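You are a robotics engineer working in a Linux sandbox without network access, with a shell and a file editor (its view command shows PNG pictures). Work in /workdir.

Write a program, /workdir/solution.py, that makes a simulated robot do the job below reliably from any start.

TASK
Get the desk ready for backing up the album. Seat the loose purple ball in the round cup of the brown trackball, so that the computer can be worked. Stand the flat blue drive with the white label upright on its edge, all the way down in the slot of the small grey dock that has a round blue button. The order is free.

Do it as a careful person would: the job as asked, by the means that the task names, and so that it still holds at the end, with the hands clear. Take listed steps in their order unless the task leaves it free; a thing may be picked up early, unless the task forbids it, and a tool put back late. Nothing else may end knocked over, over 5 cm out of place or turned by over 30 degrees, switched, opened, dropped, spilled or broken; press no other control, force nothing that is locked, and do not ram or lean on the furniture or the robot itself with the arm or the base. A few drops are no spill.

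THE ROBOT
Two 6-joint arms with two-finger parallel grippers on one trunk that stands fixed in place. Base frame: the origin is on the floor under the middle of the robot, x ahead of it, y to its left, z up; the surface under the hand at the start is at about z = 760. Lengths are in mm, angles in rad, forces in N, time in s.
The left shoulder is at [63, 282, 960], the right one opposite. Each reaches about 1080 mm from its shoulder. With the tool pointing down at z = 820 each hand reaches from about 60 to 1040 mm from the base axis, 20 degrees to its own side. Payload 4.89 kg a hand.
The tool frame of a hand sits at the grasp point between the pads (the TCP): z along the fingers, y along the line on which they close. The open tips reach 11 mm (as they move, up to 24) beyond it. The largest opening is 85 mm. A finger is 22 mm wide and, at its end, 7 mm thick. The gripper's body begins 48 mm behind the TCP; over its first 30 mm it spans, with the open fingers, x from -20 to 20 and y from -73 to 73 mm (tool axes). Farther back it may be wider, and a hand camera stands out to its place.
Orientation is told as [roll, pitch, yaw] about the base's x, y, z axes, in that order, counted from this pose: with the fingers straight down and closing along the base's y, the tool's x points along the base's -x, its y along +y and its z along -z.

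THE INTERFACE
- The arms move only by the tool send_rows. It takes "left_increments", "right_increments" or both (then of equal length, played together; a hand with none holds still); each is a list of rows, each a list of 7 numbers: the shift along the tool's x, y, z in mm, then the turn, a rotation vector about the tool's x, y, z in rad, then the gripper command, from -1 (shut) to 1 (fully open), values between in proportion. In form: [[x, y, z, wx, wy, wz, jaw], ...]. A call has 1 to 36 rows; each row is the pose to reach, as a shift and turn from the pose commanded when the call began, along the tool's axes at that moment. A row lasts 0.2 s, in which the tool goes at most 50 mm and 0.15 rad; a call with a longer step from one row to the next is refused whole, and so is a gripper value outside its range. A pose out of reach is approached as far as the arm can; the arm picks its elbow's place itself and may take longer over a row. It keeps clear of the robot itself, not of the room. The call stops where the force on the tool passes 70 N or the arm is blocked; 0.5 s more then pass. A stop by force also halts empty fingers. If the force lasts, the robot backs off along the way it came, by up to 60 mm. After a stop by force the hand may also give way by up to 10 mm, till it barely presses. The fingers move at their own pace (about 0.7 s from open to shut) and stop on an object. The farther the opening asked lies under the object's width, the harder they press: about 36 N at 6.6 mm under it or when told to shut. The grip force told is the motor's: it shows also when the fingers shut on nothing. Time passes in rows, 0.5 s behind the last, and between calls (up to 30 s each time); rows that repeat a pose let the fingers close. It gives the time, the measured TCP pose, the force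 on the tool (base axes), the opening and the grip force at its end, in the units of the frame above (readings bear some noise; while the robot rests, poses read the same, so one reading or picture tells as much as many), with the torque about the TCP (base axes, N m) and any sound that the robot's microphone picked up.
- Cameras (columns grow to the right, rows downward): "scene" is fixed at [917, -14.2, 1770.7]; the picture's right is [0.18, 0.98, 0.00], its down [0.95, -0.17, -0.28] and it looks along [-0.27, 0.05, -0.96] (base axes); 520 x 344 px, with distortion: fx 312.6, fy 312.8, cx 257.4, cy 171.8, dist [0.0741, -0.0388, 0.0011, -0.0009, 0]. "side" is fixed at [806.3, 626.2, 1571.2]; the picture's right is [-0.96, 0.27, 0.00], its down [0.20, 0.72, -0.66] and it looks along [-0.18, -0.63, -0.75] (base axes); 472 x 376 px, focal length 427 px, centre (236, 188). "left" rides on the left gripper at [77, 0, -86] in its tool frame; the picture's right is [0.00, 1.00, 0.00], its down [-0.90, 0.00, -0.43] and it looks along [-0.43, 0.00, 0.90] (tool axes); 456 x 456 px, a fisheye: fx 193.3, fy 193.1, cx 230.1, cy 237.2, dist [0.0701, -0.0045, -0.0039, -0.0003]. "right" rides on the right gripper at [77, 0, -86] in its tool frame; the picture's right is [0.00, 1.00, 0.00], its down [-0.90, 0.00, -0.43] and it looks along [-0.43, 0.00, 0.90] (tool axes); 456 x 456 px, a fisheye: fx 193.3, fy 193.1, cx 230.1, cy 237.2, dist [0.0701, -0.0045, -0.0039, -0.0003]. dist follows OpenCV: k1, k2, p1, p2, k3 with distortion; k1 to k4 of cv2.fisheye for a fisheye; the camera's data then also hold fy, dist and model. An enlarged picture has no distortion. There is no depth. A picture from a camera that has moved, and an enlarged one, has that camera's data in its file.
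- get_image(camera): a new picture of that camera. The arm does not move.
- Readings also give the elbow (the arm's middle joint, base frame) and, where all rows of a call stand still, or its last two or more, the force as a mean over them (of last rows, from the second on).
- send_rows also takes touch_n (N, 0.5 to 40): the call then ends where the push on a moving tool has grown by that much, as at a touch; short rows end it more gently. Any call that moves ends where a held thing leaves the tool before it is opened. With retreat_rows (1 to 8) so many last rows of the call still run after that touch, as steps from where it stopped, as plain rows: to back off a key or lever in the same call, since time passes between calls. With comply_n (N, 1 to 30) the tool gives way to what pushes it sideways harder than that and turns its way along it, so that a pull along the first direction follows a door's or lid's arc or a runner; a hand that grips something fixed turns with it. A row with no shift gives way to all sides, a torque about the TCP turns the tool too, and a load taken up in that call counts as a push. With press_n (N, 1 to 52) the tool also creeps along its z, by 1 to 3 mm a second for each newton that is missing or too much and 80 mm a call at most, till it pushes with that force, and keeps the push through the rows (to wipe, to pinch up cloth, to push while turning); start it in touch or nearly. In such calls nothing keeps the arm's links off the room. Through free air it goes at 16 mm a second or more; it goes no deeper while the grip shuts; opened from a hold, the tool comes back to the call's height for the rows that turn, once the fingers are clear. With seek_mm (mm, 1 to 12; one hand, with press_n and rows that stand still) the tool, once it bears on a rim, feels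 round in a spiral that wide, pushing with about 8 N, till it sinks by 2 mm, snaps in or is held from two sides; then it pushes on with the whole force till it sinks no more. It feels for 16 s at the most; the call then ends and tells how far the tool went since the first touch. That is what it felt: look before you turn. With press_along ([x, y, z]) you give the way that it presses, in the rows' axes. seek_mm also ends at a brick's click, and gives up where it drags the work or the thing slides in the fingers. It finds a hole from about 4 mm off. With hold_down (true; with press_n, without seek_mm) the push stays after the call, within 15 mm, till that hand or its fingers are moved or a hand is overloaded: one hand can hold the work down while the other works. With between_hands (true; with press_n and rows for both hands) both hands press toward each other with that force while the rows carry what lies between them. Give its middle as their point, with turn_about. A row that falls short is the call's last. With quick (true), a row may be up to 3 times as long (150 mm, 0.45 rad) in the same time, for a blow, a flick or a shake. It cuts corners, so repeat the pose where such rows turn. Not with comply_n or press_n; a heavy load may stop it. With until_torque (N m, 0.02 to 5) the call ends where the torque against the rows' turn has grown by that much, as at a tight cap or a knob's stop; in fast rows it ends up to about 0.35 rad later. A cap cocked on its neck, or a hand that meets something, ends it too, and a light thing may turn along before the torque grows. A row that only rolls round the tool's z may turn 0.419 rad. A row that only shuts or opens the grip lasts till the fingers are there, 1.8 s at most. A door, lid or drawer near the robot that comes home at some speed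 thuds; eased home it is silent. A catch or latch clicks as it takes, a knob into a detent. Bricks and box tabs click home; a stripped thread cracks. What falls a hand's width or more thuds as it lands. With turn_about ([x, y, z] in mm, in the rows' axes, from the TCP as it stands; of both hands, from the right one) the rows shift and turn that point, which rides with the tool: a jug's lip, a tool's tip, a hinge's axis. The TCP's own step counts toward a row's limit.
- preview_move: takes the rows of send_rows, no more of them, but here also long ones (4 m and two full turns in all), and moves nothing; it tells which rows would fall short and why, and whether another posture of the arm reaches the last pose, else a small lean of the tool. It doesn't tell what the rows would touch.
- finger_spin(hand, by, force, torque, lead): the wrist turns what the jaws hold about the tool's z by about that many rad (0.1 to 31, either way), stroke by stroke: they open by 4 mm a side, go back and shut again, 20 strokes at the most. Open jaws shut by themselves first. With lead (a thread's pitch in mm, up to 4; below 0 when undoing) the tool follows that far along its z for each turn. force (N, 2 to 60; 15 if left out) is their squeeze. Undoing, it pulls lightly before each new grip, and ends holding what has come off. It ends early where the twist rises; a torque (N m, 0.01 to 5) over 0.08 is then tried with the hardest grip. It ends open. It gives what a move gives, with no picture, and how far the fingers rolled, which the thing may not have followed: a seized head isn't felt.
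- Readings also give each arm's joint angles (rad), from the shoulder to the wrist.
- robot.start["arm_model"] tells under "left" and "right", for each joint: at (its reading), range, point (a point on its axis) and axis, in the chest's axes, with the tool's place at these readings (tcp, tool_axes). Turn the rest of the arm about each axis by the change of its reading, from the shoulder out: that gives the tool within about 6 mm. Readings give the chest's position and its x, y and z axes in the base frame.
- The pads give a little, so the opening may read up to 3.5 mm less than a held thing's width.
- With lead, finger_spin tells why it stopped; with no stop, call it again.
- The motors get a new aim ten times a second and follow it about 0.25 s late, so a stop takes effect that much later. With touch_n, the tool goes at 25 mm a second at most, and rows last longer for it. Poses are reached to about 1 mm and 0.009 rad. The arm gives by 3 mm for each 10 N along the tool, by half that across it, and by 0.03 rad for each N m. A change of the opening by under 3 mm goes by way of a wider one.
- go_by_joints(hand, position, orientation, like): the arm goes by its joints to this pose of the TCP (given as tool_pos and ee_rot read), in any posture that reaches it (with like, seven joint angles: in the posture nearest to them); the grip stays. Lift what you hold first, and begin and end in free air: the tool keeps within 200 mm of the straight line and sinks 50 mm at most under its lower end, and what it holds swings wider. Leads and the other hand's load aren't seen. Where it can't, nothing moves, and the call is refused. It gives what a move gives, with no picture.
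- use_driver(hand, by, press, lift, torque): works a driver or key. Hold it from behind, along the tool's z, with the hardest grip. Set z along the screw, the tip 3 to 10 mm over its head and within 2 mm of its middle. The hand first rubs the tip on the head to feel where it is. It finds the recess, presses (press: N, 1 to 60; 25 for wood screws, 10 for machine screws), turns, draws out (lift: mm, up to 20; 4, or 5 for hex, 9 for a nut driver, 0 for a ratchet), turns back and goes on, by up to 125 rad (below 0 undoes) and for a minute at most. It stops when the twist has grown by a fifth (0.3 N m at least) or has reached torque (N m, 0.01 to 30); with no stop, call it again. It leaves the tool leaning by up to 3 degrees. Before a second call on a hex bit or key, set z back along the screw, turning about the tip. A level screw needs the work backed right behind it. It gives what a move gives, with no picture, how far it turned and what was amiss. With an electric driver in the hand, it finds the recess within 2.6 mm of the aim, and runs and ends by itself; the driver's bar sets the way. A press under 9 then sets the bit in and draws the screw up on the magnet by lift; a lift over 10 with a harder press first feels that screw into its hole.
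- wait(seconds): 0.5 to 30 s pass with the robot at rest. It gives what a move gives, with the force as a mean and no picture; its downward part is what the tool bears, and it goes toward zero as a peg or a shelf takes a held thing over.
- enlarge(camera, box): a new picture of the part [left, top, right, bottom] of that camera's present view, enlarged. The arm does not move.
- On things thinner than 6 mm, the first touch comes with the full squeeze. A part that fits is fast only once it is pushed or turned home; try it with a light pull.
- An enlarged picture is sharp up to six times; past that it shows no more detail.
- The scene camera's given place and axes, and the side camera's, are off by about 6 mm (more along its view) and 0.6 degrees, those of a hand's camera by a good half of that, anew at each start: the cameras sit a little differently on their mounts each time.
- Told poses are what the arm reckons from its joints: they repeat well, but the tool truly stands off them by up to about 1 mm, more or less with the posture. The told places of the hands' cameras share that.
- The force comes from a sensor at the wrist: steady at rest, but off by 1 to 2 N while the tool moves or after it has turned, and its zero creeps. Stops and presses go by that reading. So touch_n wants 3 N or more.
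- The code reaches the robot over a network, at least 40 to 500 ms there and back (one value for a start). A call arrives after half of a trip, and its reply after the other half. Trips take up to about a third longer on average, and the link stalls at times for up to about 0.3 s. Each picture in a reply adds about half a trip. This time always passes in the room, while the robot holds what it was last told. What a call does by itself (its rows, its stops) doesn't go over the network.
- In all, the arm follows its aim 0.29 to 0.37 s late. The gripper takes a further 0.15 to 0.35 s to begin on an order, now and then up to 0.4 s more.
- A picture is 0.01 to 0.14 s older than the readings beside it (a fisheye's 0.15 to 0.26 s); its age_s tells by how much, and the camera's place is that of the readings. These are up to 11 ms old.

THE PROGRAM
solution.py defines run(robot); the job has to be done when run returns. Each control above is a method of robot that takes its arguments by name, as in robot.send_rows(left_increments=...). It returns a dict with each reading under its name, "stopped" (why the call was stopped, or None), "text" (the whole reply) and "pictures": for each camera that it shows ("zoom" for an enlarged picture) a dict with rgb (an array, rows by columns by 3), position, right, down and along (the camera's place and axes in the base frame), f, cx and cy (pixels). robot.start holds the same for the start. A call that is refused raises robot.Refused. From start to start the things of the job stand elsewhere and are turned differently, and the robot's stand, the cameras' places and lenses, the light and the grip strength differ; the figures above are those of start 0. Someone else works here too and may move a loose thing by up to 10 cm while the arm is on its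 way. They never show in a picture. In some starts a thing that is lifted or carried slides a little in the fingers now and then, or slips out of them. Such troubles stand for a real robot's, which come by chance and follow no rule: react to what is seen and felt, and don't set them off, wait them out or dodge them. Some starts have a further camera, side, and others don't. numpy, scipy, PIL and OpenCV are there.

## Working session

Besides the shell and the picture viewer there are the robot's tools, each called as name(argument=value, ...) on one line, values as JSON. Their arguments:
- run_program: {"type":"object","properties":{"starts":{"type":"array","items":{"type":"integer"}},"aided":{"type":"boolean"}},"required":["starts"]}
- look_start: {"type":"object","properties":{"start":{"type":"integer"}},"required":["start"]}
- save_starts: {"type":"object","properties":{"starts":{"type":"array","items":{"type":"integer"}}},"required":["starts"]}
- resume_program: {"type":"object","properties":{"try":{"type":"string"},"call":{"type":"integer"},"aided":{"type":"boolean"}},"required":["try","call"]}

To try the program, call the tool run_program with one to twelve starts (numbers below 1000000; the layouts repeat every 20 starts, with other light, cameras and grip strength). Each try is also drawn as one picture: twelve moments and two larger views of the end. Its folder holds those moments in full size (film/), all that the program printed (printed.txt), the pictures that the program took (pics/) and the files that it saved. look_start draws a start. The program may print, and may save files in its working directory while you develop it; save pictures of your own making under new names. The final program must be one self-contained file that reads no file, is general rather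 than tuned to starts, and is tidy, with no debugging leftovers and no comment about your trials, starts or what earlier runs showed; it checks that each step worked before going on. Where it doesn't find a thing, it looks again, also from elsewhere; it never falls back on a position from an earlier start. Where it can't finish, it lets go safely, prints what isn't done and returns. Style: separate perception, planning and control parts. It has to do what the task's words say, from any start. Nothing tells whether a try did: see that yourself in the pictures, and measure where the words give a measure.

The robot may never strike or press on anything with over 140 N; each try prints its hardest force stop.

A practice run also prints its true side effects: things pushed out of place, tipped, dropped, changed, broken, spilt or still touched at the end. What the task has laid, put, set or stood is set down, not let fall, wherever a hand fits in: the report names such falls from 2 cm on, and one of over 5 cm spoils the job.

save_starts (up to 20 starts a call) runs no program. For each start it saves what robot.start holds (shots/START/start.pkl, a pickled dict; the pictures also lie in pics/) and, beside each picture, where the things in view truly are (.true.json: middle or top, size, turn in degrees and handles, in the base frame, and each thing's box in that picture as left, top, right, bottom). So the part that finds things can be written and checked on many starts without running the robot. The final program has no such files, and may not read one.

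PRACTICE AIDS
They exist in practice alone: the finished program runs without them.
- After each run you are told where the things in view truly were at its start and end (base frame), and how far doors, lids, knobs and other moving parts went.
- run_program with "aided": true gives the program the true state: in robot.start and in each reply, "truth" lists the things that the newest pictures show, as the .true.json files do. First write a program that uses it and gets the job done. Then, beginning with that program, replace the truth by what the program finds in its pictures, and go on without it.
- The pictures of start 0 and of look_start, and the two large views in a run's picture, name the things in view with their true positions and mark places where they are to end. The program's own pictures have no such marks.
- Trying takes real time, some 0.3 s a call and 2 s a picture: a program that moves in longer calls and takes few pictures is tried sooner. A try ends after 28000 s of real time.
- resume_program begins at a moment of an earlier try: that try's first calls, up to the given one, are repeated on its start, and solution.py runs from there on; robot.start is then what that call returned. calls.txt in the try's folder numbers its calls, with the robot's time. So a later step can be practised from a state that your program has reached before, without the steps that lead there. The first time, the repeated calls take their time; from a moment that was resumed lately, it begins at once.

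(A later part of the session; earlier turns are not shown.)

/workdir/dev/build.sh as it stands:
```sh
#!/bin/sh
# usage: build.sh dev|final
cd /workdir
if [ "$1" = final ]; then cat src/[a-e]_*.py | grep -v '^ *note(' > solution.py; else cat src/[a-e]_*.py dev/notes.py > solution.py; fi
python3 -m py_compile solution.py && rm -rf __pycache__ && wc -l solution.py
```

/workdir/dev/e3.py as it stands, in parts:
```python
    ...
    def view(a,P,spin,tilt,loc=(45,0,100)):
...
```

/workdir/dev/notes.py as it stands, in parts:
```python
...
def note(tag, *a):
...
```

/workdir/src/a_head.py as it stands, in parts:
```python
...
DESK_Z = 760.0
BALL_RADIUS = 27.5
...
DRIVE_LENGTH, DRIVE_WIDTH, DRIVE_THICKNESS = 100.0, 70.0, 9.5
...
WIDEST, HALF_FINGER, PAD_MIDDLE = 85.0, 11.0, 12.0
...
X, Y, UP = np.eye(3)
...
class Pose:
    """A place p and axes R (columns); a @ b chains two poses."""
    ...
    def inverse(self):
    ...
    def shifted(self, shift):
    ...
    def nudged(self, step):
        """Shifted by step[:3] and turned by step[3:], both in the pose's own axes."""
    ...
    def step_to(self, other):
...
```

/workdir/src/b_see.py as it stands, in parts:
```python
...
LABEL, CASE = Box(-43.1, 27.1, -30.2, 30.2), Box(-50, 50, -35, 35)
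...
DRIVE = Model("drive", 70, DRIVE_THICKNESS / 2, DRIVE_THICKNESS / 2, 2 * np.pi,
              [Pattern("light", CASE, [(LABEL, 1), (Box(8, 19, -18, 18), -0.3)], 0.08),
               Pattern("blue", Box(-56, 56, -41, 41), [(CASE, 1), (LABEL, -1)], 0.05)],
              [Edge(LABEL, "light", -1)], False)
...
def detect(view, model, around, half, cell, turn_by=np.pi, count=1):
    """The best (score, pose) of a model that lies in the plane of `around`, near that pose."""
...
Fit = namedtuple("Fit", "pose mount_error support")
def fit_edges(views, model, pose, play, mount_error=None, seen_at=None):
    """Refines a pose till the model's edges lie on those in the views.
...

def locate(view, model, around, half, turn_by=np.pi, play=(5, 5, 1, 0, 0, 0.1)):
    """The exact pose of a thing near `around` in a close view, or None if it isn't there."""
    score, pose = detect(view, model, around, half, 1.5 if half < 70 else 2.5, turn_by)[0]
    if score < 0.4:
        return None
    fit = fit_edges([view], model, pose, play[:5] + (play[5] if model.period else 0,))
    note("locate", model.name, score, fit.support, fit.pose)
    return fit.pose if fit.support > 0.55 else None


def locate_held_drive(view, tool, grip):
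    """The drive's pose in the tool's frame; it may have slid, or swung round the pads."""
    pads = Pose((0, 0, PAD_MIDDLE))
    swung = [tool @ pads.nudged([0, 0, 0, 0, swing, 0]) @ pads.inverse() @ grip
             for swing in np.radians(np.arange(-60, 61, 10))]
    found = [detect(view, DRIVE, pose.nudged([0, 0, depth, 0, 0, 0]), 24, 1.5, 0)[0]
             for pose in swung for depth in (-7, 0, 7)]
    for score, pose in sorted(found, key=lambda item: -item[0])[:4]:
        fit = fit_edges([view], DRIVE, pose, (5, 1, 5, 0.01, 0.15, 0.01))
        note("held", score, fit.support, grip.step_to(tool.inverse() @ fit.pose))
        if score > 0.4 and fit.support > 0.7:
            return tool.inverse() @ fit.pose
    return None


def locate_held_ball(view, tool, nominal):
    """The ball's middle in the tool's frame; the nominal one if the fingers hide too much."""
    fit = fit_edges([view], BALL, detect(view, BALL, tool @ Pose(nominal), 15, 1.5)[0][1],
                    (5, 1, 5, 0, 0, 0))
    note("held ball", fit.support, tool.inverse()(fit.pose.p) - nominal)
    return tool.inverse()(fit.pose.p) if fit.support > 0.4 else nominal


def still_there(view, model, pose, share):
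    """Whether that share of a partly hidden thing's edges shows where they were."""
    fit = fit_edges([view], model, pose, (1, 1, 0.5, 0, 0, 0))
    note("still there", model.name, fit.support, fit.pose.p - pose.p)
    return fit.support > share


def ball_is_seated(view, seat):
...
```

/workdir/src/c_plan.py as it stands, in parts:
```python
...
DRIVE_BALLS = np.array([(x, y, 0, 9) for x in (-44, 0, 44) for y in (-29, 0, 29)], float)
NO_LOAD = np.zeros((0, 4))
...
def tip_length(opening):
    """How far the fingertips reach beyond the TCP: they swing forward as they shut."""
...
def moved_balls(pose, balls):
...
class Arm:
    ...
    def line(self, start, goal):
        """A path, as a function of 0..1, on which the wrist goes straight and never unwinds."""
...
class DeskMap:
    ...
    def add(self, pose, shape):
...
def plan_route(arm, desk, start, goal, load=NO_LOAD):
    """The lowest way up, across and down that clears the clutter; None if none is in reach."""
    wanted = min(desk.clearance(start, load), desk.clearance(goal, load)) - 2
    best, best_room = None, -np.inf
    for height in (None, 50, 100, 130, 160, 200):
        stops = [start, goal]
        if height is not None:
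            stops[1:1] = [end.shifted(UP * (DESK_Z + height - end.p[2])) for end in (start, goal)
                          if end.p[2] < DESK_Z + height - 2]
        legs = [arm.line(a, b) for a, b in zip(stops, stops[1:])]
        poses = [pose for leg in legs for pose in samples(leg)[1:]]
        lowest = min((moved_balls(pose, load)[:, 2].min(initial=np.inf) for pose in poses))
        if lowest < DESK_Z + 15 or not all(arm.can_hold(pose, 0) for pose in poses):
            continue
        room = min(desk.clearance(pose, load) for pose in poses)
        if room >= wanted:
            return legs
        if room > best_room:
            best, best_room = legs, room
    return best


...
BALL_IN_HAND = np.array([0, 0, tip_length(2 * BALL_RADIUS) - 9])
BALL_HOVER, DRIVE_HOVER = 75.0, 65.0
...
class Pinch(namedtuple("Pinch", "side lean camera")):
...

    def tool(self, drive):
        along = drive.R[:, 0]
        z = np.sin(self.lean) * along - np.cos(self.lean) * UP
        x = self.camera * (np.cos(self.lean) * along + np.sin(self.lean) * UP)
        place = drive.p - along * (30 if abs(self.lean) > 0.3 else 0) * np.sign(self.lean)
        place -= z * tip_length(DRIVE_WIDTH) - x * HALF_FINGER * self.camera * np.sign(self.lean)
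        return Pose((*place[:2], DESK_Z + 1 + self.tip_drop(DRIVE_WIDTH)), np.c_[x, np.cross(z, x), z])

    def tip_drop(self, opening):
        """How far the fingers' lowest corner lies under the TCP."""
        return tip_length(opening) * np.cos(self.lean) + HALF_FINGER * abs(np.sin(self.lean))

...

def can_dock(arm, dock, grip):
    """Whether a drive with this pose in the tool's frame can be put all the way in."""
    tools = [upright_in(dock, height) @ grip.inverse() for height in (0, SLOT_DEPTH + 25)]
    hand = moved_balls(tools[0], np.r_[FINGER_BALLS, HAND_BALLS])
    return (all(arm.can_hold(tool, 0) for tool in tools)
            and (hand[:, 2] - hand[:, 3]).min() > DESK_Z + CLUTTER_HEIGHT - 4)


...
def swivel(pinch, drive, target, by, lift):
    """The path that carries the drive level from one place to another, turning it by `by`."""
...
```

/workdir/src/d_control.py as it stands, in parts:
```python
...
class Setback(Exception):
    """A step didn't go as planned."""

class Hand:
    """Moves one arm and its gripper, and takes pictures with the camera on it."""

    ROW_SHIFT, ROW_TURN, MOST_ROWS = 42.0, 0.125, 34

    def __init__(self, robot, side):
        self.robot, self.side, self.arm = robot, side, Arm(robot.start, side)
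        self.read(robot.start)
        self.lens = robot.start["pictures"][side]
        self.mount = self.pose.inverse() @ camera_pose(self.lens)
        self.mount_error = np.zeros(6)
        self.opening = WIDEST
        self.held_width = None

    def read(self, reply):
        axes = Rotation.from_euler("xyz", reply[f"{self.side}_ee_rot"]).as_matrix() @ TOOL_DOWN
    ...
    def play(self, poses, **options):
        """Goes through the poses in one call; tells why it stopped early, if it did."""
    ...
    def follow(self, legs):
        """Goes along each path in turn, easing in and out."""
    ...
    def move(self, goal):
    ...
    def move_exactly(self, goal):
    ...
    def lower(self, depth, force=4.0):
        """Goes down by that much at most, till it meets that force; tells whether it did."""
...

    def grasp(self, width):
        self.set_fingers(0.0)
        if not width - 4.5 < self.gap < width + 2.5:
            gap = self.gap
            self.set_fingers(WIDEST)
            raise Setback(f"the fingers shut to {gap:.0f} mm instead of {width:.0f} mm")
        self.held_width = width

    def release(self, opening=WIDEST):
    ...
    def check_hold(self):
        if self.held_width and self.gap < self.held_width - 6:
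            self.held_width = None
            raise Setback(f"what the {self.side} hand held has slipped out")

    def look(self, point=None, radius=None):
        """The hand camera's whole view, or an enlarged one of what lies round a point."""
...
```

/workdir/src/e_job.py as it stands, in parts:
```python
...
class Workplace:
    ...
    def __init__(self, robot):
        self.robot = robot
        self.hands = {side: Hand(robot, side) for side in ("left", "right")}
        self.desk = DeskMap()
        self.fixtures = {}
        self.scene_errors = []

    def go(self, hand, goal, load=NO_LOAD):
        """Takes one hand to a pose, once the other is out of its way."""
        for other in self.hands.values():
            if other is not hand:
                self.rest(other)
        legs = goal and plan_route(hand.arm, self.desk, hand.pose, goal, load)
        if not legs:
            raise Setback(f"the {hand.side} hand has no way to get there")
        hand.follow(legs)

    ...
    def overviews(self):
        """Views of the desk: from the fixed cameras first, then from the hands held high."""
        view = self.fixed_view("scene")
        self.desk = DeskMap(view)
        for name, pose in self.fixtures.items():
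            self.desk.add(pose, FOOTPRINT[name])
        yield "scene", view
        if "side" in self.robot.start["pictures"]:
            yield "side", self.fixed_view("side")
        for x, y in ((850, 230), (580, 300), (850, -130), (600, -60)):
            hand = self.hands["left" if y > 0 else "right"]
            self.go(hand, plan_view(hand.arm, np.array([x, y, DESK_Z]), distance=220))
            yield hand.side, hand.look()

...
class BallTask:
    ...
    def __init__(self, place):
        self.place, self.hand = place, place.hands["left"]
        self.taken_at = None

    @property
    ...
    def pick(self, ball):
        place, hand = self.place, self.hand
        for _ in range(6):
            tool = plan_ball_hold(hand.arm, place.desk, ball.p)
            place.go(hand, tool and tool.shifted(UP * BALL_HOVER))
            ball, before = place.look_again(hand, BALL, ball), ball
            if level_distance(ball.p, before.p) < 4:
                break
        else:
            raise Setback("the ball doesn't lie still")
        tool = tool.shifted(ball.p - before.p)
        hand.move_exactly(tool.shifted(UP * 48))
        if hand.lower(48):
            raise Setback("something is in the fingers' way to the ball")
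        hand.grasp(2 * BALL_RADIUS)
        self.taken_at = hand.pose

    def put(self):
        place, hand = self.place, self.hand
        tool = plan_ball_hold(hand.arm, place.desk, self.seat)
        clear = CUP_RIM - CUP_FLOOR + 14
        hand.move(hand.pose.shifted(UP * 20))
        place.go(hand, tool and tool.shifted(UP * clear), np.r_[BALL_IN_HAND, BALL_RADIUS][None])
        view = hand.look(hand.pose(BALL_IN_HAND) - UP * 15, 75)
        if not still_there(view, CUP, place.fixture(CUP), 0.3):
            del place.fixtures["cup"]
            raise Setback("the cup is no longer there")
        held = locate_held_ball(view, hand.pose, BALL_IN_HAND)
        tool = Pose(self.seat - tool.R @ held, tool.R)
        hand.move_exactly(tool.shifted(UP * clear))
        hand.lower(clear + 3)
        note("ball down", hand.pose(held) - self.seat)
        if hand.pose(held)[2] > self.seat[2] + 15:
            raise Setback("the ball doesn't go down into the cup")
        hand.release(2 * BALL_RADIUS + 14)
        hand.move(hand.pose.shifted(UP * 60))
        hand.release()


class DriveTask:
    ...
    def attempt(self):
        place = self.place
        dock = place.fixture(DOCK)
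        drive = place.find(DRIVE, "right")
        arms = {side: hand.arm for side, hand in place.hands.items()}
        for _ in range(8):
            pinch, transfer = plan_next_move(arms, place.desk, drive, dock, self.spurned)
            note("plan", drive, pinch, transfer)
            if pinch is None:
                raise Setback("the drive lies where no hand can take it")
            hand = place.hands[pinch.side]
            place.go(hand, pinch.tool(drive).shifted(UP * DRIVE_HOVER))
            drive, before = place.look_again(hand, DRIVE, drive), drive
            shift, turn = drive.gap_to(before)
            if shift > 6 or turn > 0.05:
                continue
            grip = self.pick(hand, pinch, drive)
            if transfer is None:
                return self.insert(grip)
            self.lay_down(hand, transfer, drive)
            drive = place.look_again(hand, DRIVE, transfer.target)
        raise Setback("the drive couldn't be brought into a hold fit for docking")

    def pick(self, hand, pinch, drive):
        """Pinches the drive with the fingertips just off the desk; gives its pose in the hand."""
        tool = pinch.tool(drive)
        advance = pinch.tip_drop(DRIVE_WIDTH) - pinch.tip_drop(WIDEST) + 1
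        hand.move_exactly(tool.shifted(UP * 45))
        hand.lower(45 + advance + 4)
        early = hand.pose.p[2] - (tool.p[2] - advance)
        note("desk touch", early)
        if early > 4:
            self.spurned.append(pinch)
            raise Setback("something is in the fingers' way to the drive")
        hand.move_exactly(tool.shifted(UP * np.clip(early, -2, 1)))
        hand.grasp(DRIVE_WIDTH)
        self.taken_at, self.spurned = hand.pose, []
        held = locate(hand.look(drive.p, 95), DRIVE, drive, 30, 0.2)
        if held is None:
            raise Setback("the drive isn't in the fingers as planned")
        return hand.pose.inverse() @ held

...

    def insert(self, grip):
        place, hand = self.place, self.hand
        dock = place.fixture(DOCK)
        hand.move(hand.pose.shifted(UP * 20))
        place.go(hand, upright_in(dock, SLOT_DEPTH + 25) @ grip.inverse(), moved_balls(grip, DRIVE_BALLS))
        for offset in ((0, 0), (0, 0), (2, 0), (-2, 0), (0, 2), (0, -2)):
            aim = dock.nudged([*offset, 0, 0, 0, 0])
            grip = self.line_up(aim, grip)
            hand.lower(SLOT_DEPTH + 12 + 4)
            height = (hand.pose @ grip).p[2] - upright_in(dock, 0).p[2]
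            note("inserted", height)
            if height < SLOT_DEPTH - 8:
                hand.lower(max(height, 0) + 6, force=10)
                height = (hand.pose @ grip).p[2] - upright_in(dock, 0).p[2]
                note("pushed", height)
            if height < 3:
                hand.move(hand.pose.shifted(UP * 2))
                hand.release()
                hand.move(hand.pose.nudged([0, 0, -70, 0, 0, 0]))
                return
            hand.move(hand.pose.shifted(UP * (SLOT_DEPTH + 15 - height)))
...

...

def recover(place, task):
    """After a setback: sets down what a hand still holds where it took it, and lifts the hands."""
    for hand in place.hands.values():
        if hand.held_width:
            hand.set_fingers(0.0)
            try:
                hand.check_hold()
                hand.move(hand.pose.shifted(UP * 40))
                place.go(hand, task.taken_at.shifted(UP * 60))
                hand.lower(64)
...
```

View /workdir/dev/t.png

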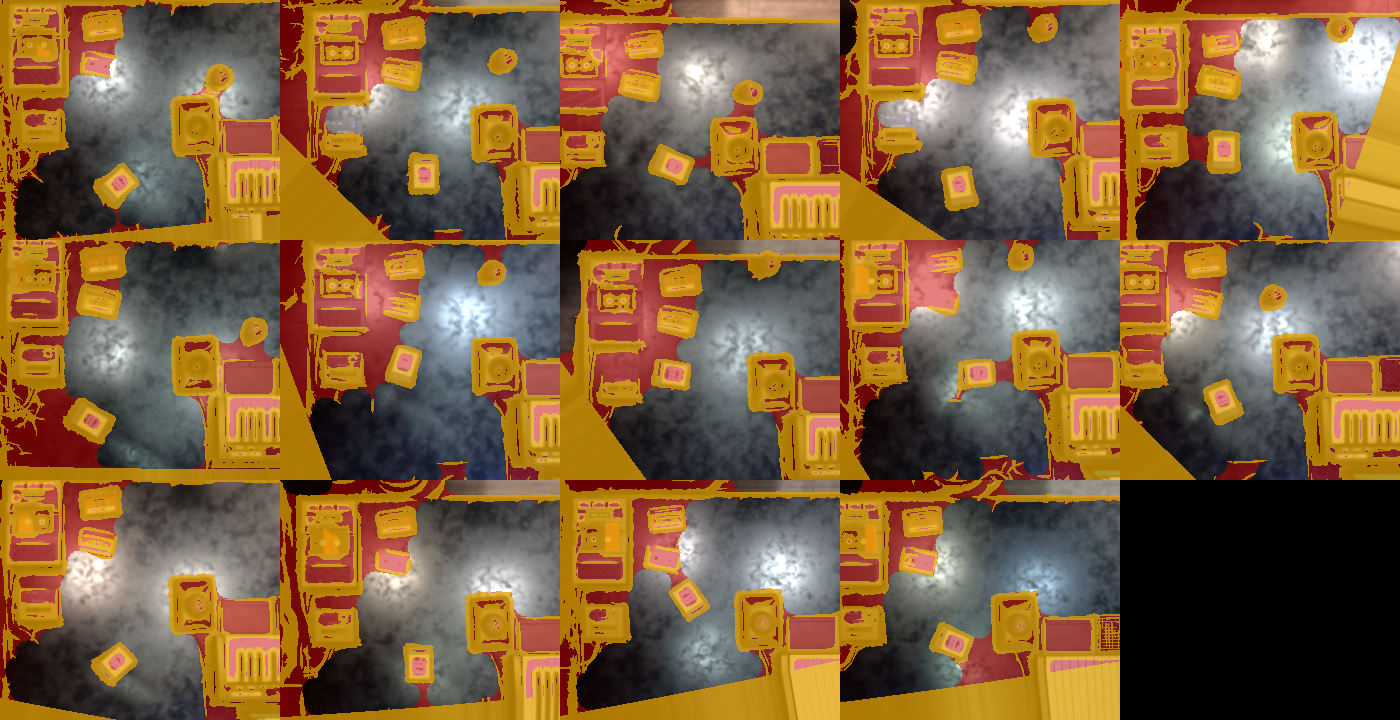

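```bash
cd /workdir && python3 - <<'EOF'
p='/workdir/src/b_see.py'; s=open(p).read()
a=s.index('def locate(view'); b=s.index('def locate_held_ball(')
s=s[:a]+'''def locate(view, model, around, half, turn_by=np.pi, play=(5, 5, 1, 0, 0, 0.1)):
    """The exact pose of a thing near `around` in a close view, or None if it isn't there."""
    level = Pose.level(*around.p, around.yaw)
    score, pose = detect(view, model, level, half, 1.5, turn_by)[0]
    if score < 0.4:
        return None
    if model is DRIVE:
        return locate_lying_drive(view, pose)
    fit = fit_edges([view], model, pose, play[:5] + (play[5] if model.period else 0,))
    note("locate", model.name, score, fit.support, fit.pose)
    return fit.pose if fit.support > 0.55 else None


def fit_drive(view, guesses, half):
    """The drive's pose, free in all six ways, from whichever guess fits best; or None."""
    found = [detect(view, DRIVE, guess, half, 1.5, 0)[0] for guess in guesses]
    best = Fit(None, None, 0.8)
    for score, pose in sorted(found, key=lambda item: -item[0])[:5]:
        if score > 0.4 and best.support < 0.95:
            for _ in range(2):
                fit = fit_edges([view], DRIVE, pose, (5, 5, 10, 0.2, 0.2, 0.1))
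                pose = fit.pose
            note("fit drive", score, fit.support, pose, np.degrees(np.arccos(pose.R[2, 2])))
            best = max(best, fit, key=lambda item: item.support)
    return best.pose


def locate_lying_drive(view, guess):
    """Refines a level guess; the drive may also lie on something, or lean on it."""
    sight = (view.camera.p - guess.p) / (view.camera.p - guess.p)[2]
    others = [guess.shifted(sight * (DESK_Z + DRIVE.rest + rise - guess.p[2]))
              .nudged([0, 0, 0, tilt * np.cos(way), tilt * np.sin(way), 0])
              for tilt, rise in ((0.25, 10), (0.5, 20), (0.75, 28)) for way in np.arange(8) * np.pi / 4]
    others += [guess.shifted(sight * rise) for rise in (12, 30, 50)]
    pose = fit_drive(view, [guess], 3) or fit_drive(view, others, 12)
    if pose and pose.R[2, 2] > np.cos(0.04) and abs(pose.p[2] - DESK_Z - DRIVE.rest) < 4:
        return Pose.level(*(pose.p + sight * (DESK_Z + DRIVE.rest - pose.p[2]) / 2)[:2],
                          DESK_Z + DRIVE.rest, pose.yaw)
    return pose


def locate_held_drive(view, tool, grip):
    """The drive's pose in the tool's frame; it may have slid, or swung round the pads."""
    pads = Pose((0, 0, PAD_MIDDLE))
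    swung = [(tool @ pads.nudged([0, 0, 0, 0, swing, 0]) @ pads.inverse() @ grip).nudged([0, 0, depth, 0, 0, 0])
             for swing in np.radians(np.arange(-60, 61, 10)) for depth in (-8, 0, 8)]
    pose = fit_drive(view, [tool @ grip], 12) or fit_drive(view, swung, 24)
    note("held", pose and grip.step_to(tool.inverse() @ pose))
    return pose and tool.inverse() @ pose


'''+s[b:]
open(p,'w').write(s)

p='/workdir/src/c_plan.py'; s=open(p).read()
a=s.index('    def tool(self, drive):'); b=s.index('    def tip_drop(')
s=s[:a]+'''    def tool(self, drive):
        z = np.sin(self.lean) * X - np.cos(self.lean) * UP
        x = self.camera * (np.cos(self.lean) * X + np.sin(self.lean) * UP)
        corner = z * tip_length(DRIVE_WIDTH) - x * HALF_FINGER * self.camera * np.sign(self.lean)
        along = -30 * np.sign(self.lean) * (abs(self.lean) > 0.3) - corner[0]
        return drive @ Pose((along, 0, self.tip_drop(DRIVE_WIDTH) + 1 - DRIVE.rest), np.c_[x, np.cross(z, x), z])

'''+s[b:]
s=s.replace('''        if lowest < DESK_Z + 15 or''','''        if lowest < DESK_Z + 8 or''')
s=s.replace('''def can_dock(''','''def lowest_corner(drive):
    half = np.array([DRIVE_LENGTH, DRIVE_WIDTH, DRIVE_THICKNESS]) / 2
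    return drive.p[2] - np.abs(drive.R[2]) @ half


def can_dock(''')
open(p,'w').write(s)

p='/workdir/src/d_control.py'; s=open(p).read()
s=s.replace('''class Hand:''','''# What a hand holds: its width, the balls that bound it, and the tool's pose when it was taken.
Hold = namedtuple("Hold", "width load taken_at")


class Hand:''')
s=s.replace("        self.held_width = None\n\n    def read","        self.hold = None\n\n    def read")
s=s.replace("def grasp(self, width):","def grasp(self, width, load):").replace("self.held_width = width","self.hold = Hold(width, load, self.pose)")
s=s.replace("if self.held_width and self.gap < self.held_width - 6:","if self.hold and self.gap < self.hold.width - 6:").replace("self.held_width = None","self.hold = None")
open(p,'w').write(s)

p='/workdir/src/e_job.py'; s=open(p).read()
s=s.replace("def go(self, hand, goal, load=NO_LOAD):","def go(self, hand, goal):")
s=s.replace("        legs = goal and plan_route(","        load = hand.hold.load if hand.hold else NO_LOAD\n        legs = goal and plan_route(")
s=s.replace("        self.scene_errors = []\n","        self.scene_errors = []\n        self.blocked = []\n")
s=s.replace('''        yield "scene", view''','''        for pose in self.blocked:
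            self.desk.add(pose, CASE)
        yield "scene", view''')
s=s.replace("        self.taken_at = None\n","")
s=s.replace('''        hand.grasp(2 * BALL_RADIUS)
        self.taken_at = hand.pose''','''        hand.grasp(2 * BALL_RADIUS, np.array([[*BALL_IN_HAND, BALL_RADIUS]]))''')
s=s.replace(", np.r_[BALL_IN_HAND, BALL_RADIUS][None])",")").replace(", moved_balls(grip, DRIVE_BALLS))\n        for offset",")\n        for offset")
a=s.index('        hand.lower(45 + advance + 4)'); b=s.index('    def insert(')
s=s[:a]+'''        touched = hand.lower(45 + advance + 3)
        early = hand.pose.p[2] - (tool.p[2] - advance) if touched else 0.0
        note("desk touch", early)
        if early > 4.5:
            self.spurned.append(pinch)
            raise Setback("something is in the fingers' way to the drive")
        hand.move_exactly(tool.shifted(UP * np.clip(early, -1.5, 2)))
        grip = hand.pose.inverse() @ drive
        hand.grasp(DRIVE_WIDTH, moved_balls(grip, DRIVE_BALLS))
        self.spurned = []
        return self.look_at_grip(hand, grip)

    @staticmethod
    def look_at_grip(hand, grip):
        grip = locate_held_drive(hand.look((hand.pose @ grip).p, 95), hand.pose, grip)
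        if grip is None:
            raise Setback("the drive can't be made out in the fingers")
        return grip

    def lay_down(self, hand, transfer, drive, grip):
        path = swivel(transfer.pinch, drive, transfer.target, transfer.by, transfer.lift)
        hand.follow([hand.arm.line(hand.pose, path(0)), path])
        hand.lower(transfer.lift + 15)
        note("laid", lowest_corner(hand.pose @ grip) - DESK_Z)
        if (lowest_corner(hand.pose @ grip) > DESK_Z + 5
                and lowest_corner(hand.pose @ self.look_at_grip(hand, grip)) > DESK_Z + 5):
            self.place.blocked.append(transfer.target)
            raise Setback("something lies where the drive was to be laid")
        hand.release()
        hand.move(hand.pose.shifted(UP * DRIVE_HOVER))

'''+s[b:]
s=s.replace("self.lay_down(hand, transfer, drive)","self.lay_down(hand, transfer, drive, grip)")
s=s.replace("def recover(place, task):","def recover(place):").replace("recover(place, task)","recover(place)").replace("if hand.held_width:","if hand.hold:").replace("task.taken_at","hand.hold.taken_at")
open(p,'w').write(s)
EOF
dev/build.sh dev; python3 dev/t_plan.py | cut -c1-150
```

```text
1263 solution.py
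   0 [975.  14.] -48: [left 25 c1 room 12 by -2 lift 82.0 to [840.   0.] -50] direct 45 room 12 0.5s
   5 [965. -66.] -121: [right -25 c-1 room 12 by 52 lift 20 to [780.   0.] -69] direct 45 room 12 0.5s
   8 [835.  67.] -85: [left 0 c1 room 12 by 16 lift 20 to [780.   0.] -69] direct 45 room 12 0.5s
   15 [752.  19.] 77: direct 41 room 9 0.0s
   16 [863.   6.] 18: [left 15 c1 room 12 by 53 lift 20 to [840.  30.] 71] direct 45 room 12 0.5s
   17 [ 961. -135.] -126: [right -15 c-1 room 12 by 55 lift 82.0 to [780. -30.] -71] direct 45 room 12 0.4s
   1 [966.  85.] -180: [right -35 c-1 room 12 by -51 lift 82.0 to [630. 210.] 129] direct 45 room 12 0.2s
   7 [821.  -3.] -98: [left 0 c1 room 12 by 49 lift 20 to [840.  30.] -49] direct 45 room 12 0.2s
   2 [906.  10.] -112: [right -25 c-1 room 12 by 58 lift 20 to [840. -60.] -54] direct 45 room 12 0.5s
   12 [934.  -9.] 140: [left -25 c-1 room 12 by -32 lift 20 to [840. -30.] 108] direct 45 room 12 0.5s
   3 [972.  19.] 10: [left 25 c1 room 12 by 63 lift 20 to [840.  60.] 73] direct 45 room 12 0.6s
   6 [793.  23.] -18: [left 0 c-1 room 12 by -10 lift 20 to [810.  30.] -28] direct 45 room 12 0.5s
   4 [875. -29.] -2: direct 41 room 9 0.0s
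   11 [853. -51.] -31: [right 0 c1 room 12 by 1 lift 20 to [840.   0.] -30] direct 45 room 12 0.3s
   13 [ 985. -109.] 69: [right 25 c1 room -10 by 0 lift 20 to [930.  30.] 69] direct 45 room 12 0.3s
   18 [973. -53.] 63: [right 25 c1 room -10 by 6 lift 20 to [930.  30.] 69] direct 45 room 12 0.3s
   19 [783.  38.] 35: [left 0 c1 room 12 by 36 lift 20 to [840.  30.] 71] direct 45 room 12 0.3s
   9 [910. -24.] 22: [left 25 c1 room 12 by 46 lift 20 to [810. -30.] 68] direct 45 room 12 0.5s
   14 [944.  11.] -102: [right -35 c-1 room 12 by 48 lift 20 to [810. -60.] -54] direct 45 room 12 0.6s
```

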